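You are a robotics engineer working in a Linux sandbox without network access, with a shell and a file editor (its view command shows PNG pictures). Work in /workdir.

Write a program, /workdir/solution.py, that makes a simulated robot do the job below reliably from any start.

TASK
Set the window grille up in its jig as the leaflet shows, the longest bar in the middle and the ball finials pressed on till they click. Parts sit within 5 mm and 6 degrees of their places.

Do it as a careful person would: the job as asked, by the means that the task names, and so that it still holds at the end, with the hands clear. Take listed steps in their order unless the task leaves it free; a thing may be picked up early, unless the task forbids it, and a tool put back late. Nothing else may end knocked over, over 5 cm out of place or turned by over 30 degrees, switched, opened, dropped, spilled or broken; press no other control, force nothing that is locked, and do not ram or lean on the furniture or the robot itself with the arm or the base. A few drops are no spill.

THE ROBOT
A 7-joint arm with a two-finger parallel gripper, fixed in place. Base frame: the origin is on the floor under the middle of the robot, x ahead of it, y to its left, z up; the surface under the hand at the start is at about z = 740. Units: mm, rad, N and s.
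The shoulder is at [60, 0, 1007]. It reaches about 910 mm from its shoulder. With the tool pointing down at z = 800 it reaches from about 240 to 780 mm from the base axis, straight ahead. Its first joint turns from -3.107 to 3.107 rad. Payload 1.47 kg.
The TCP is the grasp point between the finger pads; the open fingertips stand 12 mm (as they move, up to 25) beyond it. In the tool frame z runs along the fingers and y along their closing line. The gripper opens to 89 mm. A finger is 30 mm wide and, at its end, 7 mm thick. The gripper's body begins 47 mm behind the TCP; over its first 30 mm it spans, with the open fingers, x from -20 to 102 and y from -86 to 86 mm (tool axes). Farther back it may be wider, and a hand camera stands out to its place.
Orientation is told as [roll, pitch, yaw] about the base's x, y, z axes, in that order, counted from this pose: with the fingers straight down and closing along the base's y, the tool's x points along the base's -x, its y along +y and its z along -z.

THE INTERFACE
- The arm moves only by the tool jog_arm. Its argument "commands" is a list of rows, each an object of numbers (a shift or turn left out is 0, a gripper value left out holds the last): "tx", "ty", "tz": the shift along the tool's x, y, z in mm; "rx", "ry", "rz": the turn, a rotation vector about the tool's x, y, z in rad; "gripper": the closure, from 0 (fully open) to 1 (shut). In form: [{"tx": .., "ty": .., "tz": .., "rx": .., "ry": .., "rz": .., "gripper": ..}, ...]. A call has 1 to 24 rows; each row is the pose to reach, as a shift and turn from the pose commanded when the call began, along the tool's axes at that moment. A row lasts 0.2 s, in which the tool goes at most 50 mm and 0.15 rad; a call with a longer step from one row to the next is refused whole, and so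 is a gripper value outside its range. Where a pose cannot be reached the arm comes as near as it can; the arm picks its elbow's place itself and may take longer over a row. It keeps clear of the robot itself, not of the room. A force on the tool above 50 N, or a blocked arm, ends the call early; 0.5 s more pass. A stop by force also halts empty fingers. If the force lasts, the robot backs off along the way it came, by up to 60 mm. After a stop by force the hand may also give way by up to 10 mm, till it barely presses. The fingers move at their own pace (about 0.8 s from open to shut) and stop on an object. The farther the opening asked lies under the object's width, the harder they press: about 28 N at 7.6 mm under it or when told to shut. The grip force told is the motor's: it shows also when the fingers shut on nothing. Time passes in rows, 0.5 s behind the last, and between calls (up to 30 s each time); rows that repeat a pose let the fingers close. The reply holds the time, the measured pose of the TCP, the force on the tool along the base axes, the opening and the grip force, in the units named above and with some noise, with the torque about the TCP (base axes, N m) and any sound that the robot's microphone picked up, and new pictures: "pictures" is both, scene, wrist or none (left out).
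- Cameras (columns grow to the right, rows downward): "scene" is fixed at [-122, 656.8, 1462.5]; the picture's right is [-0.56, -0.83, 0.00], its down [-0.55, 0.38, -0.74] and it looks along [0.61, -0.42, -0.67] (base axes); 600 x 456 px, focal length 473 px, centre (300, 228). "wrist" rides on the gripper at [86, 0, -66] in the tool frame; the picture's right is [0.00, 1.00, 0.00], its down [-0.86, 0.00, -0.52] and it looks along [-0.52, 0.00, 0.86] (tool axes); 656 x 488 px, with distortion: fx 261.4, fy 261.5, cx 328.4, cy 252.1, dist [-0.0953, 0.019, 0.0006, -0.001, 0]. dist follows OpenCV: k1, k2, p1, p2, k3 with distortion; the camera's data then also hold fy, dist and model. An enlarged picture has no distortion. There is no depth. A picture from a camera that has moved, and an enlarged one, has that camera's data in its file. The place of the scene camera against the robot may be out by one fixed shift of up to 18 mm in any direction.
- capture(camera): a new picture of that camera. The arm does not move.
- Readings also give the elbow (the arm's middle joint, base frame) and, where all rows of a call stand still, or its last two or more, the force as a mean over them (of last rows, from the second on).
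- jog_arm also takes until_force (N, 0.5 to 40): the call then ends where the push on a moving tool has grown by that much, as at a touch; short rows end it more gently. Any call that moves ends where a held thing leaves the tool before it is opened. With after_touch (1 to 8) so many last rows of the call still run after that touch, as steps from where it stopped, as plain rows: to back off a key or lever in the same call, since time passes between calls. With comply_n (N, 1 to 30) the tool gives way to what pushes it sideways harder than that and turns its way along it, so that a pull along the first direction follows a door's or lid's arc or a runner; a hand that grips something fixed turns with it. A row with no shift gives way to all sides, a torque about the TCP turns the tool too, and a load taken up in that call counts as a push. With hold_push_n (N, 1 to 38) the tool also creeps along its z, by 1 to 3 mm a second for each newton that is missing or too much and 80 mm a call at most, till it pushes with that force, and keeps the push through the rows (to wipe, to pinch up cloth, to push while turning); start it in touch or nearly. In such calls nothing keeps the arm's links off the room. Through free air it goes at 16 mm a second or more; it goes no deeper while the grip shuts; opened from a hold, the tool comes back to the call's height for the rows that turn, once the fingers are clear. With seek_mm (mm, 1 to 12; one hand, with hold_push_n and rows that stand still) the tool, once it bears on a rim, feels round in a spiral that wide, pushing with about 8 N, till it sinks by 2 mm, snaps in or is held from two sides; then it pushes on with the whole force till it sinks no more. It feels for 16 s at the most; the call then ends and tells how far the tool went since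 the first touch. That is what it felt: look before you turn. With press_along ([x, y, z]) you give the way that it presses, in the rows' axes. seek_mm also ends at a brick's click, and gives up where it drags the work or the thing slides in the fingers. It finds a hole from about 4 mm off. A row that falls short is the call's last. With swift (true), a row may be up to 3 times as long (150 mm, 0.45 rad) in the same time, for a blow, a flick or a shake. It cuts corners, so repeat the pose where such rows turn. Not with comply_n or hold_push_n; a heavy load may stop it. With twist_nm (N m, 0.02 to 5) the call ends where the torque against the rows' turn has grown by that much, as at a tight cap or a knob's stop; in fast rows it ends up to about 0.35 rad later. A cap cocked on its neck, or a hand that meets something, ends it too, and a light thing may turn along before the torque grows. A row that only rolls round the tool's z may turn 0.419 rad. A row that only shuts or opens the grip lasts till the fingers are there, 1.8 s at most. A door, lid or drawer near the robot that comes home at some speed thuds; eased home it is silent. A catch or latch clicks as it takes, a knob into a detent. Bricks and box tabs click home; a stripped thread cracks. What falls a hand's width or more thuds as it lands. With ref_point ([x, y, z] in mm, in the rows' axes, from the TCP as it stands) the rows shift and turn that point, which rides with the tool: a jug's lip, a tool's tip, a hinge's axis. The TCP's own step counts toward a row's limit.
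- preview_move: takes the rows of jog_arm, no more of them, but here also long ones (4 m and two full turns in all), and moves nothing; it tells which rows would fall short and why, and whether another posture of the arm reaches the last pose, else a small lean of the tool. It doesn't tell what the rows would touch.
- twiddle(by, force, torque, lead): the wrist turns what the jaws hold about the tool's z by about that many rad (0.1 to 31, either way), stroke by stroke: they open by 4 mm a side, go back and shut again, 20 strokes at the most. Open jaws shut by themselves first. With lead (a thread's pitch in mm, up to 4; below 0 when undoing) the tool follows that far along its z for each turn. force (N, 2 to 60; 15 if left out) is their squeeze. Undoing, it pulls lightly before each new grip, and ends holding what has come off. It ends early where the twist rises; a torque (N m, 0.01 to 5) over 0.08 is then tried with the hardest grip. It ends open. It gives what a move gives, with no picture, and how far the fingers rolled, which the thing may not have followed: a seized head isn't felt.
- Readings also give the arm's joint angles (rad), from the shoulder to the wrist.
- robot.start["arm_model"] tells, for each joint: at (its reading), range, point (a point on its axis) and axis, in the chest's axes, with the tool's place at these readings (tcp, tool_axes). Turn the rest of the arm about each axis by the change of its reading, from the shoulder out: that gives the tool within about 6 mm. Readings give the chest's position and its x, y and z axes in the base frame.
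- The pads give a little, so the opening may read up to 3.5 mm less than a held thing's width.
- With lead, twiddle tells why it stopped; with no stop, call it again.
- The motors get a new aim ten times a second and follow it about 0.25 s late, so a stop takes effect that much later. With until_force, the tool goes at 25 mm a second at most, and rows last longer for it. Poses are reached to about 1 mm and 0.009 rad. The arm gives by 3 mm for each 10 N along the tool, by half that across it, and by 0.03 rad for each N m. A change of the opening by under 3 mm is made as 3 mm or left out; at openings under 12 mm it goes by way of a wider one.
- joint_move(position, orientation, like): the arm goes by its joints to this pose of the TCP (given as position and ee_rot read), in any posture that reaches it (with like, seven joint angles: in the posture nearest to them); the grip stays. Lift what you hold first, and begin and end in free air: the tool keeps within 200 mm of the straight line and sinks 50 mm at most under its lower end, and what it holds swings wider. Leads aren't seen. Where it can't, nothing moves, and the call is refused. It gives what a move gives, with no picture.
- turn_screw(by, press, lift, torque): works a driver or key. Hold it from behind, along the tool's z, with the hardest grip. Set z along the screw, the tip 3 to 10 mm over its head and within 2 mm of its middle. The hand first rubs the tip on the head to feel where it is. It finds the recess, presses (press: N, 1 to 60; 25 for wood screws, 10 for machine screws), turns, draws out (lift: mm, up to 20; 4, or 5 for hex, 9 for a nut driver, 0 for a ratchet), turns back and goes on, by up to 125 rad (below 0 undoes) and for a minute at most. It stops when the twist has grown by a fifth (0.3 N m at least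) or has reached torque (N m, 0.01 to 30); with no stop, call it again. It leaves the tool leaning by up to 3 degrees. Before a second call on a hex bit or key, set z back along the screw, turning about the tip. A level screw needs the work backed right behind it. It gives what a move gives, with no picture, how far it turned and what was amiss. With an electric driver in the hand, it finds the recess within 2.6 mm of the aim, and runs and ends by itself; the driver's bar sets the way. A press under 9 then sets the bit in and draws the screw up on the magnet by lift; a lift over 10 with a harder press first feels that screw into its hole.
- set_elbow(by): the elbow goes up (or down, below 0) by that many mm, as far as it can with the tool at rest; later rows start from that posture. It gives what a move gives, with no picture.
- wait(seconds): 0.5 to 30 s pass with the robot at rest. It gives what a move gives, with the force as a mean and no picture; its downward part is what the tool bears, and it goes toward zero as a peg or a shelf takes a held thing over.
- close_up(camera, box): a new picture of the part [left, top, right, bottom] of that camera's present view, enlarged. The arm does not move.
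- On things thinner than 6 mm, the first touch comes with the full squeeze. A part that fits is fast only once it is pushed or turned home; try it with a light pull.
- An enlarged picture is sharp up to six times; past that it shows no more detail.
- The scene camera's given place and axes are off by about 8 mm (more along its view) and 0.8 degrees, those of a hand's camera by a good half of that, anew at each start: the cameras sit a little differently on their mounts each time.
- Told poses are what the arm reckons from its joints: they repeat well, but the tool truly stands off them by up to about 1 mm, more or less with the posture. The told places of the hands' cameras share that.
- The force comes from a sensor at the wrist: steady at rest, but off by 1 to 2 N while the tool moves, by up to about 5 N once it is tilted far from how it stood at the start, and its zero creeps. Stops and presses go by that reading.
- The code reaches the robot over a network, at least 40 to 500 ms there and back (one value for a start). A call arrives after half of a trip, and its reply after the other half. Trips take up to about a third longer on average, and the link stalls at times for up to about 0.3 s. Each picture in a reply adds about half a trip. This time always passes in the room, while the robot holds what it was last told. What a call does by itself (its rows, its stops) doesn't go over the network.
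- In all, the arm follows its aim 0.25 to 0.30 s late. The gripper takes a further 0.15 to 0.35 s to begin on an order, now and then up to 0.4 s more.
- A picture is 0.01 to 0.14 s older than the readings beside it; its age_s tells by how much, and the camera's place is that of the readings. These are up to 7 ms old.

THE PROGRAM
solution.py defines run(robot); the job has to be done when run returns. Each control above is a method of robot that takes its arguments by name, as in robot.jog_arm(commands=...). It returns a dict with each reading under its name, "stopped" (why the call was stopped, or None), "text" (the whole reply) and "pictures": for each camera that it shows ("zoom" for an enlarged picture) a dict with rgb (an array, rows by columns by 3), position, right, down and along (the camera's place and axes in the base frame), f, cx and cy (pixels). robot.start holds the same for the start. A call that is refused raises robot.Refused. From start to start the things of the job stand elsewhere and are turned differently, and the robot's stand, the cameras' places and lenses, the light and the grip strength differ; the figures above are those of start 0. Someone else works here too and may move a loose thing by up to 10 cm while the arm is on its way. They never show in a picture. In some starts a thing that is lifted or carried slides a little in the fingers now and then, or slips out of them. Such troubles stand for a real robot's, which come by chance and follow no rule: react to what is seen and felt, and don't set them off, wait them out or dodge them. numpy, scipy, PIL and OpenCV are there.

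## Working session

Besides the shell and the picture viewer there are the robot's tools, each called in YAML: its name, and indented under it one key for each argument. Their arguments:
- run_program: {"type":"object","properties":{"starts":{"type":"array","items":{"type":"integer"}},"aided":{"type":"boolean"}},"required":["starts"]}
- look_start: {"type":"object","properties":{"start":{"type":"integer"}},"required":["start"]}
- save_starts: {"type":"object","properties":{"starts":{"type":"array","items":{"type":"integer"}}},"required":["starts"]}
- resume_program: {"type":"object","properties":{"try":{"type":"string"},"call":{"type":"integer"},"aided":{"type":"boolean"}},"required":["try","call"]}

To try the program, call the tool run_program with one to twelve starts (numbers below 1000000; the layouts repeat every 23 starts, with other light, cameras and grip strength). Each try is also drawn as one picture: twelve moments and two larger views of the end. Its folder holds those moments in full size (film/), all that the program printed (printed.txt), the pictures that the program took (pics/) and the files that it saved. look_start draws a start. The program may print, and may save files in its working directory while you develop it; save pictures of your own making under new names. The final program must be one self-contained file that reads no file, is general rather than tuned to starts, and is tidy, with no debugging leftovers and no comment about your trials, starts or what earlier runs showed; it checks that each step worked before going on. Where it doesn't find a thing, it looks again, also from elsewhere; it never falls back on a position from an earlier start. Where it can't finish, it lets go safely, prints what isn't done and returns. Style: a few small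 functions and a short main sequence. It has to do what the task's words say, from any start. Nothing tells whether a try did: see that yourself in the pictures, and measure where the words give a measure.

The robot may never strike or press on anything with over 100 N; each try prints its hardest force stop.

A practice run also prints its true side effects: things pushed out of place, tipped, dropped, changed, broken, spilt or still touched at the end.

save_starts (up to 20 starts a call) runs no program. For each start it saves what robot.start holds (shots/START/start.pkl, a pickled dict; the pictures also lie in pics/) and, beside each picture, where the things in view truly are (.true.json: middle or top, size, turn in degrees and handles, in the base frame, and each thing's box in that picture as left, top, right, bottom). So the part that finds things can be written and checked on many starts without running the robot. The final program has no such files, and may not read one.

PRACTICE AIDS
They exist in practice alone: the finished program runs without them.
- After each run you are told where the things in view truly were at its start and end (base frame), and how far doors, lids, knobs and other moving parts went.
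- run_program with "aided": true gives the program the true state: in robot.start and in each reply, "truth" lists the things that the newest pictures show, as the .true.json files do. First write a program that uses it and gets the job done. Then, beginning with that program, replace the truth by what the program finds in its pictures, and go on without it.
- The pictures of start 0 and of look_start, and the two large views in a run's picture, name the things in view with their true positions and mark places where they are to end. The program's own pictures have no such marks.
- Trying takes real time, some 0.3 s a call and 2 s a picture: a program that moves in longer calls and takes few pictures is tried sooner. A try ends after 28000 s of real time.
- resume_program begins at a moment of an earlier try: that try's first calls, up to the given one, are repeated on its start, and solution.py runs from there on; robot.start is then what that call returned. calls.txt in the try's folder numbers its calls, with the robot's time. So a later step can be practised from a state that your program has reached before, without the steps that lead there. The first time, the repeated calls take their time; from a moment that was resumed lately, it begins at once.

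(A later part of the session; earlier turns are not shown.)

```bash
cd /workdir && cat src/g_work.py
```

```text
# ---------------------------------------------------------------- handling the parts

SURE_MATCH, FAIR_MATCH = 0.38, 0.28
HOVER = 45


def spiral(step):
    """A small level shift that is a little wider and goes another way at each step."""
    return shift(*apply(turn('z', 137.5 * step), [np.sqrt(step), 0, 0]))


class Seat:
    """Where a part is to go: its pose against a guide, if there is one, and how far above that it may be let go."""

    def __init__(self, kind, T, guide=None, drop=4.0):
        self.kind, self.offset, self.guide, self.drop = kind, T, guide, drop

    @property
    def T(self):
        return self.guide.T @ self.offset if self.guide else self.offset

    def raised(self, height):
        return shift(*height * (self.guide.T[:3, 2] if self.guide else UP)) @ self.T

    def entry(self, terrain):
        """How far above its seat the part hangs free."""
        return terrain.depths(apply(self.T, self.kind.shape.skin))[:, 0].max() + 4


class Fitter:
    """Finds the parts, takes them and sets them in their seats; part is the one in the hand."""

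    def __init__(self, robot):
        self.arm, self.bench, self.part, self.setbacks = Pilot(robot), None, None, 0

    # Looking

    def tour(self, stops, terrain, mount):
        """Pictures from stops given as (bearing, distance, height, yaw, tilt) round the shoulder."""
        views = []
        for bearing, distance, height, yaw, tilt in stops:
            T = shift(*self.arm.kin.shoulder[:2]) @ turn('z', bearing) @ shift(distance, 0, height) @ hand(yaw, tilt)
            postures, costs = self.arm.rate([T], [self.arm.points], terrain)
            if np.isfinite(costs[0]):
                self.arm.go(T, postures[0], terrain)
                views.append(self.arm.view(mount))
        return views

    def survey(self):
        """Looks the whole bench over for all that is missing, from other places each time."""
        known = self.bench is not None
        terrain = self.bench.terrain() if known and not self.bench.missing(LEAFLET) else Terrain([], 950)
        mount, offset = (self.bench.mount, self.arm.luck.uniform(-12, 12)) if known else (np.eye(4), 0)
        self.arm.rise(terrain)
        self.arm.set_fingers(89)
        views = self.tour([(a + offset, 420, 1220, 0, 30) for a in (-40, 0, 40, 80)], terrain, mount)
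        bench = self.bench or Bench(views, 740.0)
        bearings = [a + offset for a in range(132, -133, -12)
                    if bench.inset(apply(turn('z', a + offset), [520, 0, 0]) + self.arm.kin.shoulder) > 50]
        looks = itertools.cycle([(540, 1060, 35, 30), (370, 1060, 65, 15), (540, 1060, -35, 30), (370, 1060, -65, 15)])
        views += self.tour([(a, *look) for a, look in zip(bearings, looks)], terrain, mount)
        if not known:
            bench.gauge(views)
        bench.find(views)
        self.bench = bench

    def look(self, thing, bearing, slant):
        """A close picture of the thing, seen toward that bearing and so many degrees off the vertical."""
        sight = apply(turn('z', bearing) @ turn('y', -slant), -UP)
        self.arm.face(thing.middle, sight, 170 + 0.4 * thing.shape.size, self.bench.terrain(more=[thing]))
        return self.arm.view(self.bench.mount, np.r_[thing.points + 10, thing.points - 10])

    def examine(self, thing):
        """Takes the thing's exact pose from two close pictures; False if it is not there."""
        others, outward = self.bench.around(thing), heading(thing.place - self.arm.kin.shoulder)
        self.arm.rise(self.bench.terrain())
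        self.arm.set_fingers(89)
        views = [self.look(thing, outward + side, 30) for side in (-55, 55)]
        about, post = shift(*thing.middle), thing.kind.colour == 'black' and thing.T[2, 2] > 0.9
        guesses = [Thing(thing.kind, about @ turn('z', yaw) @ inverse(about) @ thing.T)
                   for yaw in (range(0, 360, 30) if thing.kind is FINIAL else range(0, 90, 15) if post else [0])]
        yaw, loose = min(12, 500 / thing.shape.size), thing in self.bench.loose
        rise, lean = (3, yaw / 4) if loose else (0.1, 0.02)
        matches = [fit(guess, views, others, (3, 3, rise), (lean, lean, yaw)) for guess in guesses]
        thing.T = guesses[np.argmax(matches)].T
        match = fit(thing, views, others, (1, 1, rise / 3), (lean, lean, yaw / 2))
        thing.examined = (match + max(matches)) / 2 > (SURE_MATCH if loose else FAIR_MATCH)
        return thing.examined

    def stock(self, kind):
        """The things of a kind that are not mounted, each seen from close by; looks round again while any is missing."""
        bench = self.bench
        pool = bench.loose if kind.grips else bench.fixtures
        for surveys in range(5):
            if surveys:
                self.survey()
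            if surveys and bench.missing(kind):
                bench.mistakes.clear()
            for thing in [thing for thing in pool if thing.kind is kind and not thing.examined]:
                if not self.examine(thing):
                    pool.remove(thing)
                    bench.mistakes.append(thing)
            if not bench.missing(kind):
                break
        things = [thing for thing in pool if thing.kind is kind]
        if not things:
            raise Trouble(f'no {kind.name} is to be found')
        return things

    def take_stock(self):
        """Finds all the parts and fixtures."""
        self.survey()
        for kind in STOCK:
            if kind is not LEAFLET:
                with contextlib.suppress(Trouble):
                    self.stock(kind)

    # Planning

    def placings(self, seat, holds, terrain):
        """For each hold the cost, the part's spin and the posture of the best way into the seat."""
        ways = [(k, spin, drop, shift(z=drop) @ T) for k, hold in enumerate(holds)
                for spin, T in zip(seat.kind.spins, seat.T @ seat.kind.spins @ inverse(hold.held))
                if T[2, 2] < -0.25 and (drop := hold.shortfall(T, terrain)) <= seat.drop]
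        entry = seat.entry(terrain)
        postures, costs = self.arm.rate([way[3] for way in ways], [holds[way[0]].points for way in ways], terrain,
                                        entry + HOVER)
        best, foot = [(np.inf, None, None)] * len(holds), Thing(seat.kind, seat.T).foot
        for (k, spin, drop, T), q, cost in zip(ways, postures, costs):
            sight = np.linspace((T @ self.arm.camera)[:3, 3], foot, 40) + UP * (entry + 12)
            cost += 2 * np.sqrt(drop) + 3 * max(T[2, 0] - 0.3, 0) + 3 * (terrain.depths(sight)[:, 1] > 0).any()
            best[k] = min(best[k], (cost, spin, q), key=lambda way: way[0])
        return best

    def takings(self, thing):
        """Ways to take hold of the thing, as (cost, thing, grip, the tool's pose, posture)."""
        terrain, ways, parts = self.bench.terrain(without=[thing]), [], thing.T @ thing.kind.spins
        for grip in thing.kind.grips:
            tools = parts @ inverse(grip.held)
            level = np.abs(tools[:, 2, 1]) < np.abs(tools[:, 2, 1]).min() + 0.12
            for T in tools[level & (np.abs(parts[:, 2, 2] - grip.attitude[2, 2]) < 0.55) & (tools[:, 2, 2] < -0.25)]:
                if (drop := grip.shortfall(T, terrain)) < 3:
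                    ways.append((grip, drop, shift(z=drop) @ T))
        postures, costs = self.arm.rate([way[2] for way in ways], [way[0].points for way in ways], terrain, 60)
        return [(cost + grip.cost + drop / 2, thing, grip, T, q)
                for (grip, drop, T), q, cost in zip(ways, postures, costs) if np.isfinite(cost)]

    def plans(self, takings, seat):
        """Those of the takings that bring the part into the seat, best first."""
        grips = list(dict.fromkeys(way[2] for way in takings))
        terrain = self.bench.terrain(without=[way[1] for way in takings])
        onward = {grip: way[0] for grip, way in zip(grips, self.placings(seat, grips, terrain))}
        plans = [(cost + onward[way[1]] + self.arm.luck.uniform(0, self.setbacks), *way)
                 for cost, *way in takings if np.isfinite(onward[way[1]])]
        return sorted(plans, key=lambda plan: plan[0])

    def free_rests(self, kind):
        """Ways for a part to lie on the clearest patch of the bench."""
        places = grid(*(np.arange(low, high, 20) for low, high in zip(MAP_LOW, MAP_HIGH)))
        reach = np.linalg.norm(places - self.arm.kin.shoulder[:2], axis=1)
        room = cKDTree(np.vstack([thing.points[:, :2] for thing in self.bench.things])).query(places)[0]
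        room = np.minimum(room, self.bench.inset(places)).clip(0, kind.shape.size / 2 + 70) - np.abs(reach - 480) / 8
        spot = shift(*places[room.argmax()], self.bench.height)
        rests = [T for T in kind.rests if apply(T, kind.shape.skin)[:, 2].min() < 1]
        return [Thing(kind, spot @ turn('z', yaw) @ shift(*-Thing(kind, T).middle[:2]) @ T)
                for T in rests for yaw in range(0, 360, 30)]

    def choose(self, things, seat):
        """A way to take one of the things, and where to: the seat, or a stopover on the bench for a better grip."""
        astray = [thing for thing in things if np.linalg.norm(thing.place - seat.T[:3, 3]) < 25]
        takings = [way for thing in astray or things for way in self.takings(thing)]
        if plans := self.plans(takings, seat):
            return plans[0][1:], seat
        rests = self.free_rests(seat.kind)
        later = self.plans([way for rest in rests for way in self.takings(rest)], seat)
        for rest in dict.fromkeys([plan[1] for plan in later] + rests):
            if plans := self.plans(takings, stopover := Seat(seat.kind, rest.T)):
                return plans[0][1:], stopover
        raise Trouble(f'no {seat.kind.name} can be taken hold of')

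    # Handling

    def take(self, thing, hold, T, q):
        """Takes hold of the thing with the tool at T and lifts it clear."""
        arm, bench, terrain = self.arm, self.bench, self.bench.terrain()
        arm.rise(terrain)
        arm.set_fingers(hold.width + SLACK)
        arm.go(shift(z=55) @ T, q, terrain)
        before, thing.examined = thing.T, False
        view = arm.view(bench.mount, thing.points)
        yaw = min(3, 200 / thing.shape.size)
        if fit(thing, [view], bench.around(thing), (1.5, 1.5, 0.4), (0.5, 0.5, yaw)) < SURE_MATCH:
            thing.T = before
            raise Trouble(f'the {thing.kind.name} is not where it was')
        T = thing.T @ inverse(before) @ T
        arm.settle(shift(z=arm.at[2, 3] - T[2, 3]) @ T)
        arm.jog(shift(z=T[2, 3] - arm.at[2, 3]) @ arm.aim, 20, until_force=6)
        if arm.at[2, 3] > T[2, 3] + 2:
            raise Trouble(f'the fingers do not get round the {thing.kind.name}')
        arm.set_fingers(0)
        if not self.grips(hold.width):
            arm.set_fingers(hold.width + SLACK)
            raise Trouble(f'the fingers missed the {thing.kind.name}')
        bench.loose.remove(thing)
        self.part, self.origin = thing, Seat(thing.kind, thing.T, drop=12)
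        self.hold = Hold(hold.held, hold.width)
        self.carry(inverse(arm.at) @ thing.T)
        arm.jog(shift(z=10) @ arm.aim, 25)
        arm.rise(bench.terrain())
        self.check_hold(arm.view(bench.mount, apply(arm.at, arm.load)))

    def grips(self, width):
        return width - 4.5 < self.arm.opening < width + 6

    def carry(self, held):
        self.hold.held, self.arm.load = held, apply(held, self.part.shape.sample)

    def check_hold(self, *views):
        """Makes sure that the part is still in the fingers, and takes its pose there from the views."""
        part, at, guesses = self.part, self.arm.at, []
        views, roll = [view.carried(at) for view in views], 4 if part.kind is FINIAL else 0.3
        for play, doubt in ((0.4, 0), (1.5, 0.025), (6, 0.06)):
            guess, swing = Thing(part.kind, at @ self.hold.held), play * np.clip(200 / part.shape.size, 1, 3)
            match = fit(guess, views, self.bench.things, (play, 0.5, play), (roll, swing, roll), at @ shift(z=10))
            guesses.append((match - doubt, guess.T))
        match, part.T = max(guesses, key=lambda guess: guess[0])
        if match < FAIR_MATCH or not self.grips(self.hold.width):
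            raise Trouble(f'the {part.kind.name} has slipped')
        self.carry(inverse(at) @ part.T)

    def line_up(self, seat, spin, height):
        """Looks at the part and at its guide from two heights over the seat, until they are seen to be in line."""
        arm, guide, views = self.arm, seat.guide, []
        home = guide and guide.T
        for above in (HOVER, 12, 25, 6):
            before = seat.raised(height + above) @ spin @ inverse(self.hold.held)
            arm.jog(before, 80)
            target = seat.raised(height - 30)[:3, 3]
            views = views[-1:] + [arm.view(self.bench.mount, np.r_[apply(arm.at, arm.load), [target - 15, target + 15]])]
            self.check_hold(*views)
            if len(views) < 2:
                continue
            if guide:
                guide.T, lean = home, 0.8 if guide.kind.colour == 'black' else 0.05
                if fit(guide, views, self.bench.around(guide) + [self.part], (0.8, 0.8, 0.3), (lean, lean, 0.2),
                       shift(*guide.foot)) < FAIR_MATCH:
                    guide.T = home
            after = seat.raised(height + above) @ spin @ inverse(self.hold.held)
            if np.linalg.norm(apply(after, arm.load) - apply(before, arm.load), axis=1).max() < 5:
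                return

    def lower(self, T, engaged):
        """Lowers the tool to T; False if it does not get there. Less than engaged mm from there it feels round."""
        arm = self.arm
        bias, lowest, pecks = inverse(arm.at) @ arm.aim, np.inf, 0
        while pecks < 8:
            aside = spiral(max(pecks - 1, 0))
            if pecks > 1:
                arm.jog(shift(z=2) @ arm.aim, 20)
                arm.jog(aside @ shift(z=arm.at[2, 3] - T[2, 3]) @ T @ bias, 20)
            arm.jog(aside @ shift(z=-1.5) @ T @ bias, 15, until_force=14 if pecks else 7)
            left = arm.at[2, 3] - T[2, 3]
            if left < 3 or not self.grips(self.hold.width) or (pecks and left > engaged):
                break
            pecks, lowest = 1 if left < lowest - 5 else pecks + 1, min(lowest, left)
        return left < 3 and self.grips(self.hold.width)

    def press(self, clicks):
        """Presses down until the count of clicks heard has passed that number; False if it does not."""
        arm, start, calm = self.arm, self.arm.aim, self.arm.force[2]
        while arm.clicks == clicks and arm.force[2] - calm < 39 and start[2, 3] - arm.aim[2, 3] < 26:
            arm.jog(shift(z=-2.5) @ arm.aim, 10)
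        arm.jog(start, 20)
        return arm.clicks > clicks

    def put(self, seat):
        """Sets the held part in the seat, a finial until it clicks, and takes the hand away."""
        arm, terrain, clicks = self.arm, self.bench.terrain(), self.arm.clicks
        cost, spin, q = self.placings(seat, [self.hold], terrain)[0]
        if not np.isfinite(cost):
            raise Trouble(f'the {seat.kind.name} does not go in as it is held')
        entry, snaps = seat.entry(terrain), seat.kind is FINIAL and seat.guide
        arm.go(seat.raised(entry + HOVER) @ spin @ inverse(self.hold.held), q, terrain)
        for attempt in range(6):
            self.line_up(seat, spin, entry)
            T = seat.T @ spin @ inverse(self.hold.held)
            drop = max(self.hold.shortfall(T, terrain), 2.0 if snaps else 0)
            if drop > seat.drop + 3:
                raise Trouble(f'the {seat.kind.name} does not go in as it is held')
            arm.settle(spiral(attempt) @ seat.raised(entry) @ inverse(seat.T) @ T)
            if self.lower(spiral(attempt) @ shift(z=drop) @ T, entry - drop - 9) and (not snaps or self.press(clicks)):
                return self.let_go(seat.T)
            arm.jog(shift(z=T[2, 3] + entry - arm.at[2, 3] + 5) @ arm.aim, 30)
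        raise Trouble(f'the {seat.kind.name} does not go in')

    def let_go(self, T):
        """Opens the fingers, leaving the part at about this pose."""
        self.arm.jog(shift(z=max(self.arm.at[2, 3] - self.arm.aim[2, 3], 0)) @ self.arm.aim, 20)
        self.arm.set_fingers(self.hold.width + SLACK)
        self.part.T, self.part.examined = T, False
        self.bench.loose.append(self.part)
        self.part, self.arm.load = None, np.zeros((0, 3))
        self.arm.rise(self.bench.terrain())

    def set_down(self):
        """Lowers whatever is in the fingers on to a clear patch of the bench, by feel."""
        arm, terrain = self.arm, self.bench.terrain()
        place = self.free_rests(self.part.kind)[0].middle + UP * (arm.points[:, 2].max() + 50)
        poses = [shift(*place) @ hand(yaw, 0) for yaw in range(0, 360, 30)]
        postures, costs = arm.rate(poses, [arm.points], terrain)
        if np.isfinite(costs.min()):
            arm.go(poses[costs.argmin()], postures[costs.argmin()], terrain)
            arm.jog(shift(z=self.bench.height + 27 - arm.at[2, 3]) @ arm.aim, 25, until_force=5)
        self.let_go(arm.at @ self.hold.held)

    def recover(self):
        """Frees the hand after trouble: a part that is still held goes back where it came from, or on the bench."""
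        for way_out in (lambda: self.put(self.origin), self.set_down):
            self.arm.pause()
            if self.part and self.arm.opening > 5:
                with contextlib.suppress(Trouble):
                    self.arm.rise(self.bench.terrain())
                    way_out()
        if self.part:
            self.arm.set_fingers(self.hold.width + 2 * SLACK)
        self.part, self.arm.load = None, np.zeros((0, 3))

    def sits(self, thing, seat):
        """Whether the thing is seen to sit in its seat."""
        jig = self.stock(JIG)[0]
        outward = heading(jig.T[:3, 1] * np.sign(jig.T[:3, 1] @ (jig.place - self.arm.kin.shoulder)))
        self.arm.set_fingers(89)
        views, lean = [], min(2.5, 200 / thing.shape.size)
        for side, slant in ((20, 50), (-35, 45), (60, 35)):
            views.append(self.look(Thing(seat.kind, seat.T), outward + side, slant))
            thing.T = seat.T
            match = fit(thing, views, self.bench.around(thing), (1.5, 1.5, 2.5), (lean, lean, lean))
            off = np.abs(thing.points - apply(seat.T, thing.shape.sample)).max(0)
            if match > FAIR_MATCH and off[2] < 3.5 and off[:2].max() < 5.5:
                thing.T = seat.T
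                fit(thing, views, self.bench.around(thing), (1.2, 1.2, 0.2), (0.01, 0.01, lean / 2))
                return True
        return False

    def install(self, seat):
        """Brings a part of the right kind into the seat, trying again after any trouble; returns the part."""
        self.setbacks = 0
        for _ in range(10):
            try:
                (thing, *way), goal = self.choose(self.stock(seat.kind), seat)
                self.take(thing, *way)
                self.put(goal)
                if goal is seat and self.sits(thing, seat):
                    self.bench.loose.remove(thing)
                    self.bench.mounted.append(thing)
                    return thing
            except Trouble as trouble:
                print(f'Trying again: {trouble}.')
                self.recover()
                self.setbacks += 1
                if self.setbacks % 3 == 0:
                    self.bench.loose.clear()
        raise Trouble(f'a {seat.kind.name} could not be set in its place')
```

```bash
cd /workdir && cat lib.py an.py lg.py sheet.py t22.py; nproc; df -h /workdir | tail -1; ls runs | tail -12
```

```text
import pickle,time,sys,glob
for f in ('a_geom','b_shapes','bb_parts','c_arm','d_vision','e_spot','f_plan','g_work','h_main'):
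    try: src=open(f'/workdir/src/{f}.py').read()
    except FileNotFoundError: continue
    exec(compile(src,f,'exec'))
np.set_printoptions(suppress=True,precision=2,linewidth=170)
def draw(view,things,others=(),S=1,crop=None):
    im=cv2.resize(np.clip(view.rgb,0,255).astype('u1'),None,fx=S,fy=S,interpolation=cv2.INTER_CUBIC)
    allp=[]
    for t in things:
        P,_=outline(t,view,[o for o in others if o is not t])
        if not len(P): continue
        for p in (view.project(P)+.5)*S-.5: cv2.circle(im,(int(round(p[0]*16)),int(round(p[1]*16))),12,(0,255,0),-1,cv2.LINE_AA,4); allp.append(p)
    if crop and allp:
        c=(np.min(allp,0)+np.max(allp,0))/2; im=cv2.getRectSubPix(im,crop,(float(int(c[0]))+.5,float(int(c[1]))+.5))
    return im
def tile(ims,cols,out):
    h=max(i.shape[0] for i in ims); w=max(i.shape[1] for i in ims)
    ims=[np.pad(i,((0,h-i.shape[0]),(0,w-i.shape[1]),(0,0))) for i in ims]; ims+=[ims[0]*0]*(-len(ims)%cols)
    cv2.imwrite(out,np.vstack([np.hstack(ims[i:i+cols]) for i in range(0,len(ims),cols)])[...,::-1])
def oldlog(run,mount):
    st,log=pickle.load(open(f'runs/{run}/log.pkl','rb')); V={}; L=st
    for i,(tag,r) in enumerate(log):
        if 'position' in r: L=r
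        T=pose(Rotation.from_euler('xyz',L['ee_rot']).as_matrix()@np.diag([-1.,1,-1]),L['position'])
        for c,k in r['pictures'].items():
            if k['rgb'].shape[1]==656: V[i]=View(k,T,L['opening'],mount); V[i].truth=r.get('truth')
    return st,V
KINDS={k.name:k for k in STOCK}
def restore(st,b):
    class R: pass
    r=R(); r.start=st; f=Fitter(r); B=f.bench=Bench.__new__(Bench); B.mistakes=[]
    B.wood,B.mount,B.height,B.top=b['wood'],b['mount'],b['height'],b['top'].astype('f4')
    for n in ('fixtures','loose','mounted'):
        setattr(B,n,[Thing(KINDS[k],T) for k,T,_ in b[n]])
    return f
def loadview(run,i):
    p,tool,op,mount=pickle.load(open(f'runs/{run}/dev/v{i:04d}.pkl','rb')); return View(dict(p,rgb=cv2.imdecode(p['rgb'],1)),tool,op,mount)
def loadfit(run,n):
    d=pickle.load(open(f'runs/{run}/dev/f{n:04d}.pkl','rb')); d['V']=[loadview(run,i) for i in d['views']]
    d['O']=[Thing(KINDS[k],T) for k,T in d['others']]; d['thing']=Thing(KINDS[d['kind']],d['T0']); return d
def terr(d,t):
    tr=[np.subtract(t.middle,u['centre']) for u in d['truth'] or [] if t.kind.name.replace(' bar','') in u['name']]
    return min(tr,key=np.linalg.norm) if tr else None
def dry(run,n):
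    """Fitter with a robot that only pretends to move"""
    st=pickle.load(open(f'runs/{run}/dev/start.pkl','rb')); b=pickle.load(open(f'runs/{run}/dev/s{n:04d}.pkl','rb')); f=restore(st,b); a=f.arm
    for nm in ('fixtures','loose','mounted'):
        for t,(_,_,e) in zip(getattr(f.bench,nm),b[nm]): t.examined=e
    def setq(q): a.q=q; a.at=a.aim=a.kin.forward(q[None])[0][0]
    def jog(T,*x,**k):
        q=a.q
        for s in np.linspace(0,1,6)[1:]:
            w=inverse(a.at)@T; q,ok=a.kin.follow((a.at@pose(matrix(rotvec(w[:3,:3])*s),w[:3,3]*s))[None],q[None]); q=q[0]
        setq(q)
        if not ok[0]: print('jog short')
        return True
    a.jog=jog; a.swing=setq; a.set_fingers=lambda w:setattr(a,'opening',w); a.pause=lambda *x:None; a.view=lambda *x:None; setq(b['q']); a.setq=setq
    return f
# anomalies of runs: an.py 019
import sys,re,glob,collections,numpy as np
M=collections.defaultdict(list)
for run in sorted(glob.glob(f'/workdir/runs/{sys.argv[1]}*')):
    print('##',run.split('/')[-1]); ctx=''; kind=''; out=[]; last=''
    for l in open(run+'/dev/log.txt'):
        m=re.match(r' *(\d+) +(\d+) +(\d+) +(.*)',l)
        if not m: out.append(l.rstrip()); continue
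        n=m[1]; t=re.sub(r'\s+',' ',m[4]).replace('[ ','[').replace(' ]',']'); w=t.split()
        if w[0] in('examine','take','put','sits') and '->' not in t: ctx=w[0]
        if w[0]=='install' and '====' in t: kind=t.split('==== ')[1].split(' [')[0]
        f=re.match(r'fit#(\d+) (.*) m=([\d.]+)',t)
        if f: M[(f[2].split()[-1] if 'bar' in f[2] and 'rack' not in f[2] else f[2],ctx)].append(float(f[3])); last=t
        h=re.match(r'hold#(\d+) m=(\d+)/(\d+)/(\d+) d=\[(.*?)\] r=\[(.*?)\]',t)
        if h:
            M[(kind.split()[-1],'hold')].append(max(map(int,h.groups()[1:4]))/100); d,r=(np.abs(np.array(x.split(),float)).max() for x in h.groups()[4:6])
            if d>2.5 or r>(4 if kind in('finial','ring','sleeve') else 1.5): out.append(f'{n} {kind} {t[:75]}')
        if 'examine -> False' in t: out.append(f'{n} reject {last[:32]}'+(' REAL' if 'e=' in last else ''))
        elif 'TROUBLE' in t or 'REFUSED' in t or 'STOP' in t or 'set_down' in t or t.startswith('end'): out.append(f'{n} {t[:90]}'+(f' t={m[2]} cpu={m[3]}' if t.startswith('end') else ''))
        elif '-> False' in t: out.append(f'{n} {kind} {t[:15]}')
        elif t.startswith('survey') and n!='0': out.append(f'{n} survey')
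        elif t.startswith('~') and 'F changed' not in t and 'snap' not in t: out.append(f'{n} {kind} {t[:80]}')
    print(' | '.join(out))
if len(sys.argv)>2:
  for k in sorted(M): print(*k,len(M[k]),np.percentile(M[k],[0,10,50]).round(2),end='; ')
import sys,re
# condensed log: lg.py RUN [from] [to] [-v]
run=sys.argv[1]; a=int(sys.argv[2]) if len(sys.argv)>2 else 0; b=int(sys.argv[3]) if len(sys.argv)>3 else 10**9
for l in open(f'/workdir/runs/{run}/dev/log.txt'):
    m=re.match(r' *(\d+) +(\d+) +(\d+) +(.*)',l)
    if not m: print(l.rstrip()); continue
    n=int(m[1]); t=m[4]
    if not a<=n<=b or t.startswith(('plans -> none','put','sits ')) and not 'False' in t: continue
    t=re.sub(r'\s+',' ',t).replace('[ ','[').replace(' ]',']').replace('-0. ','0 ').replace('0. ','0 ').replace('-0.]','0]').replace('0.]','0]').replace(' tilt 0','').replace(' tilt None','')
    print(n,t[:170])
import cv2,sys,numpy as np
run=sys.argv[1]; ims=[]
W=int(sys.argv[2])
for n in sys.argv[3:]:
    im=cv2.imread(f'/workdir/runs/{run}/dev/f{int(n):04d}.jpg')
    k=round(im.shape[1]/im.shape[0]/1.344)
    for p in np.array_split(im,k,1):
        p=cv2.resize(p,(W,int(W/1.344)),interpolation=cv2.INTER_AREA); cv2.putText(p,n,(4,16),0,0.55,(0,255,255),1); ims.append(p)
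cols=max(1,1320//W); ims+=[ims[0]*0]*(-len(ims)%cols)
cv2.imwrite('/workdir/v/sheet.png',np.vstack([np.hstack(ims[i:i+cols]) for i in range(0,len(ims),cols)]))
from lib import *
f=dry('018_start6',714); a=f.arm
for t in [t for t in f.bench.loose if t.kind in (SLEEVE,RING,FINIAL)]:
  for side in (-55,55): t0=time.time(); f.look(t,heading(t.place-a.kin.shoulder)+side,30); print(round(time.time()-t0,1),end=' ')
f=dry('018_start1',1158); a=f.arm
t=[t for t in f.bench.loose if t.kind is RING][0]; print(t.T)
for w in f.takings(t): print(round(w[0],1),w[3][:3,2],w[3][2,0].round(2))
for tilt in range(0,70,10):
    T=shift(*t.place+[0,0,20])@hand(heading(t.place-a.kin.shoulder),tilt); T2=shift(*t.place+[0,0,20])@hand(180+heading(t.place-a.kin.shoulder),-tilt); q,c=a.kin.solve(np.array([T,T2])); print(tilt,T[:3,2],c,q[0],q[1])
2
/dev/vda        252G  2.9G   79G   4% /
015_start4
016_start4
017_start4
018_start0
018_start1
018_start3
018_start6
019_start0
019_start1
019_start3
019_start5
019_start6
```

```bash
cd /workdir && python lg.py 019_start0 375 402; echo ...; python lg.py 019_start0 950 1000; sed -n '395,400p' runs/019_start0/calls.txt | cut -c1-300
```

```text
382 fit#130 bar rack m=0.40 d=[0 0 0] r=[0 0 0] 
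382 examine -> True
382 install ==== rail [0 0 48.]
382 plans -> 222 best 2.9 held [-2. 0 23.7]
382 take rail [-331.9 13.5 50.2] yaw 179 tilt 10
388 fit#131 rail m=0.66 d=[-0.6 -0.3 -0.6] r=[0.1 0 -0.1] e=[-0.6 0.5 -1.3]
396 hold#132 m=65/64/64 d=[-0.1 -0.4 -0.2] r=[0.1 -0.1 -0.2] op=21.8 e=[-0.2 1. -1.4]
396 take -> op 21.8 held [-1.7 0 24.2]
397 ~ joint_move the held thing left the z 850.7 F [-2.0, -8.6, 0.6] op 0.0
397 TROUBLE in put a move was cut short
397 recover 
400 survey 
...
954 fit#230 ring m=0.69 d=[-1.2 1.6 1.1] r=[0.1 -0.1 1.] e=[-0.2 1.2 -0.7]
954 fit#231 ring m=0.65 d=[-0.7 2.5 0.3] r=[0 0 1.2] e=[0.2 2.1 -1.5]
954 install ==== rail [-0.3 0 169.1]
954 plans -> 21 best 4.9 held [-14.2 0 31.9]
954 take rail [-264.8 43.9 40.9] yaw -7 tilt -17
963 fit#232 rail m=0.48 d=[1.2 1.1 -0.6] r=[0.3 0.1 -0.2] e=[-0.6 0.8 0.2] tilt 164
971 hold#233 m=11/15/21 d=[1.7 -1.9 -15.5] r=[0.4 1.3 0.8] op=21.8 
971 TROUBLE in take the rail has slipped
971 recover 
977 hold#234 m=12/20/22 d=[2.9 -1.4 0.2] r=[0.3 -3.2 0.7] op=21.8 e=[-2.1 -0.2 9.6] tilt 157
977 TROUBLE in put the rail has slipped
979 set_down 
982 examine rail [-288. 44.8 87.7]
992 fit#236 rail m=0.23 d=[0 0.1 0.4] r=[0 0.1 0] 
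992 examine -> False
992 survey 
395 728.8 s wait
396 729.1 s close_up
397 731.4 s joint_move
398 732.7 s wait
399 734.0 s wait
400 735.7 s jog_arm
```

```bash
cd /workdir && python lg.py 019_start1 740 762; echo ...; python lg.py 019_start1 930 1040;  echo ...; python lg.py 019_start1 1140 1170; ls runs/019_start1 runs/019_start1/film
```

```text
746 fit#198 rail m=0.64 d=[0.4 0.8 -0.1] r=[-1.2 1.2 -0.1] e=[0.6 -0.2 -0.5]
746 fit#199 rail m=0.56 d=[0.4 0.8 -0.1] r=[0 0 0] e=[0.6 -0.3 -0.5]
746 install ==== ring [-86.9 -0.6 141.7]
746 plans -> 44 best 0.6 held [0 0 34.5]
746 take ring [25.4 -102.3 54.7] yaw -111 tilt -0
752 fit#200 ring m=0.68 d=[-0.5 -0.6 0.1] r=[-0.1 0 0.1] e=[-0.5 -1.6 -1.2]
758 ~ jog_arm row 3: the held thing le z 861.6 F [-0.2, 0.7, -0.4] op 0.0
758 TROUBLE in take the hand was stopped on its way
758 recover 
761 survey 
...
930 examine ring [-14.2 149.7 23.]
941 fit#222 ring m=0.62 d=[0 0 0] r=[0 0 0] e=[0.7 0.1 -0.8] tilt 151
941 examine -> True
941 plans -> 11 best 1.5 held [0 0 34.5]
941 take ring [-14.6 150.4 56.7] yaw -75 tilt -0
947 fit#223 ring m=0.67 d=[-0.1 -0.4 0.3] r=[-0.1 -0.1 0] e=[0.6 -0.3 -0.5] tilt 151
955 hold#224 m=46/82/82 d=[3.2 0.2 2.7] r=[-0.1 4.5 -0.2] op=16.1 e=[0.4 -0.2 0.1] tilt 148
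955 take -> op 16.1 held [2.9 0.7 37.]
961 hold#225 m=74/74/74 d=[0.2 -0.6 0.3] r=[0 0.3 -0.2] op=16.1 e=[-0.1 0.4 0.1] tilt 153
964 hold#226 m=74/74/74 d=[-0.1 0 0.1] r=[-0.1 -0.1 -0.1] op=16.1 e=[-0.1 0.7 0.3] tilt 153
964 fit#227 rail m=0.62 d=[0.1 0.6 -0.2] r=[0 0 0.1] e=[1. -0.2 -1.1]
966 lower [28.8 -0.4 178.5] yaw -1 tilt -5
968 lower -> True [29.2 -1. 180] F [-1.5 -1.1 5.4]
979 fit#228 ring m=0.69 d=[0.7 -0.4 1.1] r=[-0.2 0.2 -1.] e=[0.1 -0.3 0.1] tilt 150
979 fit#229 ring m=0.64 d=[1.2 0.5 0.3] r=[0 0 -0.6] e=[0.6 0.6 -0.8] tilt 150
979 install ==== ring [86.8 -0.6 141.1]
979 plans -> 408 best 0.6 held [0 0 34.5]
979 plans -> 1 best 7.4 held [5.7 0 20.6]
979 take ring [388.6 -164.7 28.9] yaw 91 tilt -29
989 fit#230 ring m=0.67 d=[-1.1 -0.1 0.1] r=[0.5 -0.1 0.1] e=[-1.1 -1.3 -0.1] tilt 90
997 hold#231 m=62/64/64 d=[-0.1 0.3 0.6] r=[-0.1 0.5 0.1] op=45.8 e=[-0.6 -0.9 -0.7] tilt 90
997 take -> op 45.8 held [7.1 -0.1 23.4]
1004 hold#232 m=39/66/67 d=[-1.6 -0.1 5.3] r=[0 -4.6 0] op=45.8 e=[0.7 -0.8 -0.2] tilt 169
1007 hold#233 m=61/61/61 d=[0 0 0.2] r=[0 0 0] op=45.8 e=[0 -0.1 -0.6] tilt 170
1009 lower [-41.3 141.4 30.8] yaw 15 tilt 63
1010 lower -> True [-41.1 141.6 30.4] F [-0.3 -0.1 1.3]
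1013 examine ring [-14.2 149.7 23.]
1024 fit#235 ring m=0.63 d=[0 0 0] r=[0 0 0] e=[0.2 -0.3 -0.5] tilt 166
1024 examine -> True
1024 plans -> 12 best 0.6 held [0 0 34.5]
1024 take ring [-14.5 151. 57.1] yaw -75 tilt -0
1030 fit#236 ring m=0.65 d=[0.3 -0.3 0.3] r=[0 -0.1 0] e=[0.4 -0.6 -0.2] tilt 166
1036 ~ jog_arm row 3: the held thing le z 864.7 F [-0.3, 0.5, -0.2] op 0.0
1036 TROUBLE in take the hand was stopped on its way
1036 recover 
1039 survey 
...
1150 fit#244 ring m=0.67 d=[0 0 0] r=[0 0 0] e=[0.1 -0.2 -0.5] tilt 16
1150 examine -> True
1150 plans -> 36 best 0.8 held [0 0 34.5]
1150 take ring [-538.2 154.6 54.5] yaw 164 tilt -25
1155 fit#245 ring m=0.75 d=[0.1 -0.3 0.2] r=[0 0.1 -0.2] e=[0.1 -0.5 -0.3] tilt 16
1163 hold#246 m=79/79/78 d=[0.2 0.3 -0.1] r=[0.1 0.3 -0.3] op=16.1 e=[0.2 -1.1 0] tilt 16
1163 take -> op 16.1 held [0.4 0.7 33.5]
1164 ~ joint_move the held thing left the heard: thud z 942.7 F [-0.5, 8.7, 2.8] op 0.0
1164 TROUBLE in put a move was cut short
1164 recover 
1167 survey 
runs/019_start1:
calls.txt
dev
film
film.png
pics
printed.txt
solution.py

runs/019_start1/film:
00_0s.png
01_97s.png
02_155s.png
03_304s.png
04_467s.png
05_794s.png
06_980s.png
07_1342s.png
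08_1654s.png
09_2255s.png
10_2631s.png
11_2917s.png
```

View /workdir/runs/019_start1/film.png

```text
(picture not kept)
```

```bash
cd /workdir && python lg.py 019_start1 1170 1750 | grep -v "best ->" | cut -c1-130 | grep -v "~ jog_arm F changed" | head -150
```

```text
1216 examine ring [-386.2 19.6 34.5]
1228 fit#248 ring m=0.59 d=[0 0 0] r=[0 0 0] e=[0.7 -1. -1.] tilt 34
1228 examine -> True
1228 plans -> 32 best 1.0 held [0 0 34.5]
1228 take ring [-383.5 21.5 68.] yaw 37 tilt -5
1236 fit#249 ring m=0.79 d=[0 -0.1 0.7] r=[0 0 0.1] e=[0.7 -1.1 -0.3] tilt 34
1244 hold#250 m=74/76/78 d=[0.3 -0.5 -0.4] r=[-0.5 0.4 0.5] op=16.1 e=[-0.4 -1.2 0] tilt 34
1244 take -> op 16.1 held [-0.6 -0.5 33.8]
1250 hold#251 m=72/75/73 d=[0.5 0.3 -0.6] r=[-0.4 0.6 0.2] op=16.1 e=[0 0.1 0.5] tilt 30
1253 hold#252 m=69/69/69 d=[-0.4 0 0.1] r=[-0.1 -0.6 0] op=16.1 e=[0.2 -0.7 -0.2] tilt 30
1253 fit#253 rail m=0.53 d=[0 -0.2 -0.1] r=[0 0 0.1] e=[1.1 -0.4 -1.2]
1255 lower [87.3 -0.8 174.2] yaw 1 tilt -0
1257 lower -> True [87.4 -1. 175.6] F [-0.8 -0.5 3.2]
1269 fit#254 ring m=0.65 d=[0.2 0.5 0.5] r=[-0.3 0.3 1.] e=[0.4 0.2 -0.5] tilt 30
1269 fit#255 ring m=0.64 d=[0.3 1. 0.1] r=[0 0 1.1] e=[0.5 0.7 -0.9] tilt 30
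1269 install ==== rail [-0.2 0.5 168.7]
1269 plans -> 238 best 2.0 held [-18.8 0 21.3]
1269 take rail [-308.6 -99.9 41.8] yaw -0 tilt -10
1280 fit#256 rail m=0.66 d=[-0.1 0.2 0] r=[-0.1 -0.1 0] e=[0.2 0 -0.7]
1288 hold#257 m=70/70/71 d=[-0.3 -0.5 -0.5] r=[0 0 -0.1] op=22.0 e=[-0.1 -0.6 -0.1]
1288 take -> op 22.0 held [-19. -0.1 21.]
1296 hold#258 m=65/66/65 d=[0.7 0.8 0.2] r=[0 0.1 -0.1] op=22.0 e=[0 -0.4 0.3]
1299 hold#259 m=64/64/64 d=[0.1 -0.1 0.1] r=[0 0 0] op=22.0 e=[-0.1 -0.6 -0.7]
1301 lower [-21.9 -0.1 186.4] yaw -180 tilt -10
1303 lower -> True [-22.2 0 186.4] F [-0.4 0.4 -0.9]
1310 fit#260 rail m=0.61 d=[0.6 -0.2 -0.1] r=[-1. 1. 0.2] e=[0.6 -0.5 -0.5]
1310 fit#261 rail m=0.58 d=[0.4 -0.3 0] r=[0 0 0.1] e=[0.5 -0.6 -0.4]
1310 install ==== finial [-117.8 -1.1 206.3]
1310 plans -> 47 best 1.7 held [-2.2 0 18.5]
1310 take finial [-384.2 213.1 29.7] yaw 167 tilt 19
1315 fit#262 finial m=0.55 d=[-0.3 0.3 -0.5] r=[-0.1 -0.1 0] 
1323 hold#263 m=64/65/64 d=[0 1.3 0] r=[-4. 0 -4.] op=22.0 
1323 take -> op 22.0 held [-2.8 0.4 19.6]
1328 hold#264 m=60/68/67 d=[-1. 0.1 0.8] r=[-0.5 0.3 0] op=22.0 
1331 hold#265 m=53/54/54 d=[-0.1 -0.2 -0.2] r=[0.8 -0.1 0.2] op=22.0 
1331 fit#266 short bar m=0.72 d=[-0.3 0.3 -0.6] r=[-0.1 -0.1 0] e=[0.5 -0.8 0]
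1333 lower [-136.9 -5.1 212.7] yaw -170 tilt -65
1334 ~ jog_arm row 5: F changed by as m z 963.0 F [0.5, 0.4, 0.0] op 22.0
1335 ~ jog_arm row 4: F changed by as m z 963.0 F [0.3, 0.4, 0.3] op 22.0
1335 lower -> False [-137.4 -6. 222.2] F [0.3 0.4 0.3]
1339 hold#267 m=66/68/66 d=[0.3 0.3 0.3] r=[-1.2 0.2 -0.3] op=22.0 
1342 hold#268 m=61/61/61 d=[-0.1 -0.2 0] r=[0.6 0 0.1] op=22.0 
1342 fit#269 short bar m=0.73 d=[0.1 0 -0.2] r=[0 0 0] e=[0.5 -0.8 -0.2]
1344 lower [-136.1 -5.1 212.7] yaw -170 tilt -65
1345 ~ jog_arm row 5: F changed by as m z 963.1 F [0.4, 0.6, 0.0] op 22.0
1346 ~ jog_arm row 4: F changed by as m z 963.0 F [0.4, 0.4, 0.4] op 22.0
1346 lower -> False [-136.1 -6.9 222.2] F [0.4 0.4 0.4]
1350 hold#270 m=67/66/66 d=[0.1 0 0] r=[-0.1 -0.1 0] op=22.0 
1353 hold#271 m=64/64/62 d=[0 0.1 0.1] r=[-0.3 -0.1 -0.1] op=22.0 
1353 fit#272 short bar m=0.78 d=[-0.1 -0.1 0] r=[0 0 0] e=[0.5 -0.9 -0.2]
1355 lower [-138.2 -4.1 212.9] yaw -171 tilt -65
1356 ~ jog_arm row 5: F changed by as m z 963.1 F [0.5, 0.5, -0.1] op 22.0
1357 ~ jog_arm row 4: F changed by as m z 963.1 F [0.4, 0.4, 0.6] op 22.0
1357 lower -> False [-137.9 -5.6 222.4] F [0.4 0.4 0.6]
1361 hold#273 m=67/67/66 d=[0 -0.2 0] r=[0.8 -0.1 0.2] op=22.0 
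1364 hold#274 m=61/61/61 d=[-0.1 0.1 -0.1] r=[-0.3 0 -0.1] op=22.0 
1364 fit#275 short bar m=0.76 d=[-0.2 0.1 0.1] r=[-0.1 0 0] e=[0.4 -1. -0.1]
1366 lower [-136.5 -6.7 213.] yaw -170 tilt -65
1367 ~ jog_arm row 5: F changed by as m z 963.2 F [0.3, 0.5, 0.1] op 22.0
1368 ~ jog_arm row 4: F changed by as m z 963.2 F [0.1, 0.3, 0.2] op 22.0
1368 lower -> False [-137. -7.9 222.4] F [0.1 0.3 0.2]
1372 hold#276 m=66/67/64 d=[-0.1 -0.1 0.1] r=[0.3 0 0.2] op=22.0 
1375 hold#277 m=65/66/65 d=[0 0.1 0] r=[-0.3 0 -0.1] op=22.0 
1375 fit#278 short bar m=0.78 d=[-0.1 0 0] r=[0 0 0] e=[0.2 -1. -0.2]
1377 lower [-135.6 -3.3 212.9] yaw -170 tilt -65
1378 ~ jog_arm row 5: F changed by as m z 963.1 F [0.2, 0.5, 0.0] op 22.0
1379 ~ jog_arm row 4: F changed by as m z 962.9 F [0.2, 0.6, -0.9] op 22.0
1379 lower -> False [-135.3 -4.4 222.2] F [0.2 0.6 -0.9]
1383 hold#279 m=67/67/67 d=[-0.1 0.2 0] r=[-0.5 0 -0.2] op=22.0 
1386 hold#280 m=65/66/66 d=[0 0.1 0.1] r=[-0.3 0 -0.2] op=22.0 
1386 fit#281 short bar m=0.75 d=[0 -0.2 -0.1] r=[0 0 0] e=[0.2 -1.2 -0.2]
1388 lower [-139.2 -5.3 212.8] yaw -171 tilt -65
1389 ~ jog_arm row 4: F changed by as m z 963.2 F [0.1, 0.4, 0.1] op 22.0
1390 ~ jog_arm row 4: F changed by as m z 963.2 F [0.3, 0.4, 0.1] op 22.0
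1390 lower -> False [-138.8 -6. 222.4] F [0.3 0.4 0.1]
1391 TROUBLE in put the finial does not go in
1391 recover 
1400 hold#282 m=62/66/66 d=[0.8 -0.7 -0.8] r=[3.2 -2.7 -1.5] op=22.0 
1403 hold#283 m=61/62/62 d=[0 0.2 0] r=[-0.5 0 -0.3] op=22.0 
1405 lower [-383.2 213.8 31.5] yaw 162 tilt 21
1406 lower -> True [-383. 213.2 30.7] F [-1.6 0.3 2.]
1410 examine finial [-387.6 214.1 9.9]
1424 fit#296 finial m=0.53 d=[0 0 0] r=[0 0 0] 
1424 examine -> True
1424 plans -> 47 best 1.8 held [-3.9 0 19.3]
1424 take finial [-383.4 211.6 30.3] yaw 166 tilt 29
1429 fit#297 finial m=0.59 d=[-0.1 0.3 -0.4] r=[-0.2 -0.1 0] 
1437 hold#298 m=70/70/70 d=[-0.3 -0.3 -0.1] r=[0.6 -0.5 0.9] op=22.0 
1437 take -> op 22.0 held [-4.5 -0.1 20.4]
1442 hold#299 m=65/66/66 d=[0.1 0.8 -0.2] r=[-2.3 -0.2 -1.7] op=22.0 
1445 hold#300 m=63/63/63 d=[0.1 -0.1 0] r=[0.4 0 0.3] op=22.0 
1445 fit#301 short bar m=0.68 d=[-0.6 0.7 -0.1] r=[-0.2 -0.2 0] e=[-0.1 -0.9 -0.3]
1447 lower [-134.2 -5.8 216.2] yaw -166 tilt -53
1448 lower -> True [-133.7 -5.3 215.5] F [-0.2 2.2 0.9]
1453 ~ jog_arm None heard: snap z 954.7 F [-1.4, 0.8, 20.7] op 22.0
1454 press -> True
1462 fit#302 finial m=0.58 d=[0.9 1.1 -1.] r=[1.7 -1. 0] 
1462 fit#303 finial m=0.53 d=[0.6 0.5 -0.2] r=[0 0 0] 
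1462 install ==== finial [116.7 -1.4 206.2]
1462 plans -> 28 best 2.0 held [-2.2 0 18.5]
1462 take finial [-272. 188.3 29.3] yaw -136 tilt 18
1468 fit#304 finial m=0.58 d=[-0.6 -0.2 -0.5] r=[0 -0.2 0.3] 
1476 hold#305 m=66/66/66 d=[-0.2 0.6 0] r=[-1.7 0.2 -1.9] op=22.0 
1476 take -> op 22.0 held [-3.6 0.5 19.1]
1483 hold#306 m=59/63/65 d=[0 -0.7 1.2] r=[4.3 -0.5 -3.] op=22.0 
1486 hold#307 m=59/59/60 d=[0 -0.1 0] r=[0.3 -0.2 0.2] op=22.0 
1486 fit#308 short bar m=0.77 d=[-1.1 -1.1 -0.5] r=[0.3 -0.3 0] e=[0.2 0.4 -0.8] tilt 1
1488 lower [136.5 0.8 213.4] yaw 1 tilt -63
1489 ~ jog_arm row 5: F changed by as m z 963.8 F [-0.5, 0.4, 0.8] op 22.0
1490 ~ jog_arm row 4: F changed by as m z 963.8 F [-0.6, 0.4, 1.8] op 22.0
1490 lower -> False [136.4 0 222.8] F [-0.6 0.4 1.8]
1494 hold#309 m=60/61/60 d=[-0.1 0 0] r=[-0.1 0 0.2] op=22.0 
1497 hold#310 m=59/58/60 d=[0.1 0 0.1] r=[0 0.1 -0.1] op=22.0 
1497 fit#311 short bar m=0.74 d=[1.6 0.8 -0.1] r=[-0.2 0.4 0] e=[0 -0.2 0.1]
1499 lower [137. -1. 213.4] yaw 1 tilt -63
1500 ~ jog_arm row 5: F changed by as m z 963.8 F [-0.7, 0.3, 1.1] op 22.0
1501 ~ jog_arm row 4: F changed by as m z 963.9 F [-0.4, 0.4, 0.7] op 22.0
1501 lower -> False [137. -1.6 222.9] F [-0.4 0.4 0.7]
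1505 hold#312 m=59/60/59 d=[-0.1 0.1 -0.1] r=[-0.3 0 -0.2] op=22.0 
1508 hold#313 m=59/58/60 d=[0 -0.1 0] r=[0.2 -0.1 0.1] op=22.0 
1508 fit#314 short bar m=0.76 d=[-0.1 0.2 0] r=[-0.1 0 0] e=[0 0 0.1]
1510 lower [135.1 -0.2 213.3] yaw 1 tilt -63
1511 lower -> True [135.6 0.1 212.9] F [-0.3 0.1 3.]
1517 ~ jog_arm None heard: snap z 952.3 F [-1.3, -1.6, 26.5] op 22.0
1518 press -> True
1528 fit#315 finial m=0.62 d=[0.2 0.1 -1.2] r=[1.6 -0.5 0] 
1528 fit#316 finial m=0.52 d=[0 -0.7 -0.3] r=[0 0 0] 
1528 install ==== finial [-58.1 -1. 231.]
1528 plans -> 12 best 2.1 held [-7.1 0 18.4]
1528 take finial [-230.2 152.6 28.4] yaw 91 tilt 51
1534 fit#317 finial m=0.54 d=[0.3 -0.2 -0.2] r=[0.1 -0.1 0.2] 
1542 hold#318 m=61/67/67 d=[-0.3 -1.8 1.] r=[2.5 -2.7 6.5] op=22.0 
1542 take -> op 22.0 held [-8.2 -0.4 19.2]
1548 hold#319 m=59/61/61 d=[0.2 1.3 -0.1] r=[-2.3 0 -4.2] op=22.0 
1551 hold#320 m=56/58/57 d=[0.1 -0.2 -0.1] r=[0.3 -0.2 0.5] op=22.0 
1551 fit#321 medium bar m=0.74 d=[1. -0.5 0.2] r=[0 0.3 0] e=[0.7 -0.3 0.1]
1553 lower [-73. -10.7 245.4] yaw -148 tilt -31
1554 lower -> True [-72.8 -10.4 243.5] F [-0.6 1.2 0]
1560 ~ jog_arm None heard: snap z 982.6 F [-1.4, 0.7, 20.7] op 22.0
1561 press -> True
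1569 fit#322 finial m=0.60 d=[-0.5 1.6 -1.1] r=[1.2 -1.3 0] 
1569 fit#323 finial m=0.52 d=[-0.9 0.8 -0.3] r=[0 0 0] 
1569 install ==== finial [57.5 -0.2 230.9]
1569 plans -> 1060 best 1.1 held [-5.7 0 19.2]
1569 plans -> 13 best 3.7 held [1.4 5.5 25.6]
1569 take finial [-368.1 57.7 36.6] yaw -30 tilt 5
1576 fit#324 finial m=0.57 d=[0.1 -0.6 -0.5] r=[0 0.1 0.1] 
1584 hold#325 m=63/63/63 d=[-0.4 0.6 -0.4] r=[-1.3 -0.7 -0.7] op=33.9 
1584 take -> op 33.9 held [1.1 6.3 26.8]
1590 hold#326 m=61/62/62 d=[0.2 0.3 0] r=[-0.1 0.2 -0.3] op=33.9 
```

```bash
cd /workdir && python sheet.py 019_start1 440 265 266 268 300 301 307 308 && python lg.py 019_start1 1590 1750 | grep -v "best ->" | cut -c1-130 | grep -v "~ jog_arm F changed" | head -60; cat runs/019_start1/printed.txt | tail -20 | cut -c1-200
```

```text
1590 hold#326 m=61/62/62 d=[0.2 0.3 0] r=[-0.1 0.2 -0.3] op=33.9 
1593 hold#327 m=55/55/56 d=[0 0.2 0.1] r=[-0.1 -0.1 0.1] op=33.9 
1595 lower [-0.1 139.1 38.1] yaw -79 tilt 5
1596 lower -> True [0.2 138.8 36.8] F [0.3 0.4 -0.4]
1599 examine finial [-5.6 134.1 11.4]
1613 fit#340 finial m=0.51 d=[0 0 0] r=[-0.3 -0.5 -0.1] 
1613 examine -> True
1613 plans -> 18 best 1.0 held [-5.7 0 19.2]
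1613 take finial [-11.6 131.6 29.1] yaw 12 tilt 36
1623 fit#341 finial m=0.55 d=[0.2 -0.1 -0.4] r=[0.1 0.2 1.4] 
1631 hold#342 m=66/70/68 d=[-0.8 -0.5 0.9] r=[0.8 2. 1.8] op=22.0 
1631 take -> op 22.0 held [-6.5 -0.2 20.4]
1637 hold#343 m=62/62/62 d=[0.6 0.3 0.4] r=[-0.9 0.2 -0.6] op=22.0 
1640 hold#344 m=54/54/54 d=[-0.1 -0.1 -0.2] r=[0.4 -0.4 0.4] op=22.0 
1640 fit#345 medium bar m=0.70 d=[0.4 2.1 0.1] r=[-0.5 0.1 0] e=[0.2 0.4 -0.1]
1642 lower [77.2 -6.7 242.9] yaw -13 tilt -46
1643 ~ jog_arm row 5: F changed by as m z 992.9 F [-0.3, 0.4, 1.4] op 22.0
1644 ~ jog_arm row 4: F changed by as m z 992.7 F [-0.2, 0.4, 1.7] op 22.0
1644 lower -> False [77. -7.4 251.7] F [-0.2 0.4 1.7]
1648 hold#346 m=62/62/62 d=[0.1 0.3 0] r=[-0.8 -0.2 -0.4] op=22.0 
1651 hold#347 m=59/59/59 d=[0.1 -0.1 0] r=[0.3 -0.2 0.2] op=22.0 
1651 fit#348 medium bar m=0.67 d=[0 -0.4 -0.2] r=[0.1 0 0] e=[0.2 0.3 -0.2]
1653 lower [77.6 -6.4 243.] yaw -14 tilt -46
1654 ~ jog_arm row 6: F changed by as m z 992.7 F [-0.2, 0.5, 1.5] op 22.0
1655 ~ jog_arm row 4: F changed by as m z 992.2 F [-0.1, 0.3, 0.2] op 22.0
1655 lower -> False [76.7 -7.7 251.2] F [-0.1 0.3 0.2]
1659 hold#349 m=59/59/59 d=[0 0.1 0] r=[-0.4 -0.4 0] op=22.0 
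1662 hold#350 m=51/51/51 d=[0.1 -0.3 0.1] r=[0.8 0 0.5] op=22.0 
1662 fit#351 medium bar m=0.66 d=[-0.1 0.3 -0.2] r=[-0.1 0 0] e=[0.2 0.4 -0.4]
1664 lower [75.8 -5.6 243.1] yaw -13 tilt -46
1665 lower -> True [75.3 -6.5 241.9] F [0.1 0.1 0.8]
1671 ~ jog_arm None heard: snap z 981.3 F [-1.1, -0.9, 23.6] op 22.0
1672 press -> True
1682 fit#352 finial m=0.61 d=[0.5 -0.5 -1.3] r=[2. -0.5 0] 
1682 fit#353 finial m=0.49 d=[0.2 -1.5 -0.3] r=[0 0 0] 
1682 install ==== finial [-0.2 -1. 256.]
1682 plans -> 1059 best 1.1 held [-5.7 0 19.2]
1682 recover 
1684 plans -> 1059 best 1.1 held [-5.7 0 19.2]
1684 recover 
1686 plans -> 1059 best 1.3 held [-2.2 0 18.5]
1686 recover 
1688 survey 
1738 examine finial [-38.2 -36.8 14.7]
1748 fit#366 finial m=0.54 d=[-0.2 0.1 0.6] r=[0.6 0.3 0.1] e=[1.8 -1.4 -3.9] tilt 84
1748 examine -> True
1748 plans -> 1059 best 1.2 held [-7.1 0 18.4]
1748 recover 
1750 plans -> 1059 best 1.5 held [-7.1 0 18.4]
1750 STOP recover
1750 end 528 MB
Trying again: the hand was stopped on its way.
Trying again: the hand was stopped on its way.
Trying again: a move was cut short.
Trying again: the finial does not go in.
Trying again: no finial can be taken hold of.
Trying again: no finial can be taken hold of.
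Trying again: no finial can be taken hold of.
Trying again: no finial can be taken hold of.
Trying again: no finial can be taken hold of.
```

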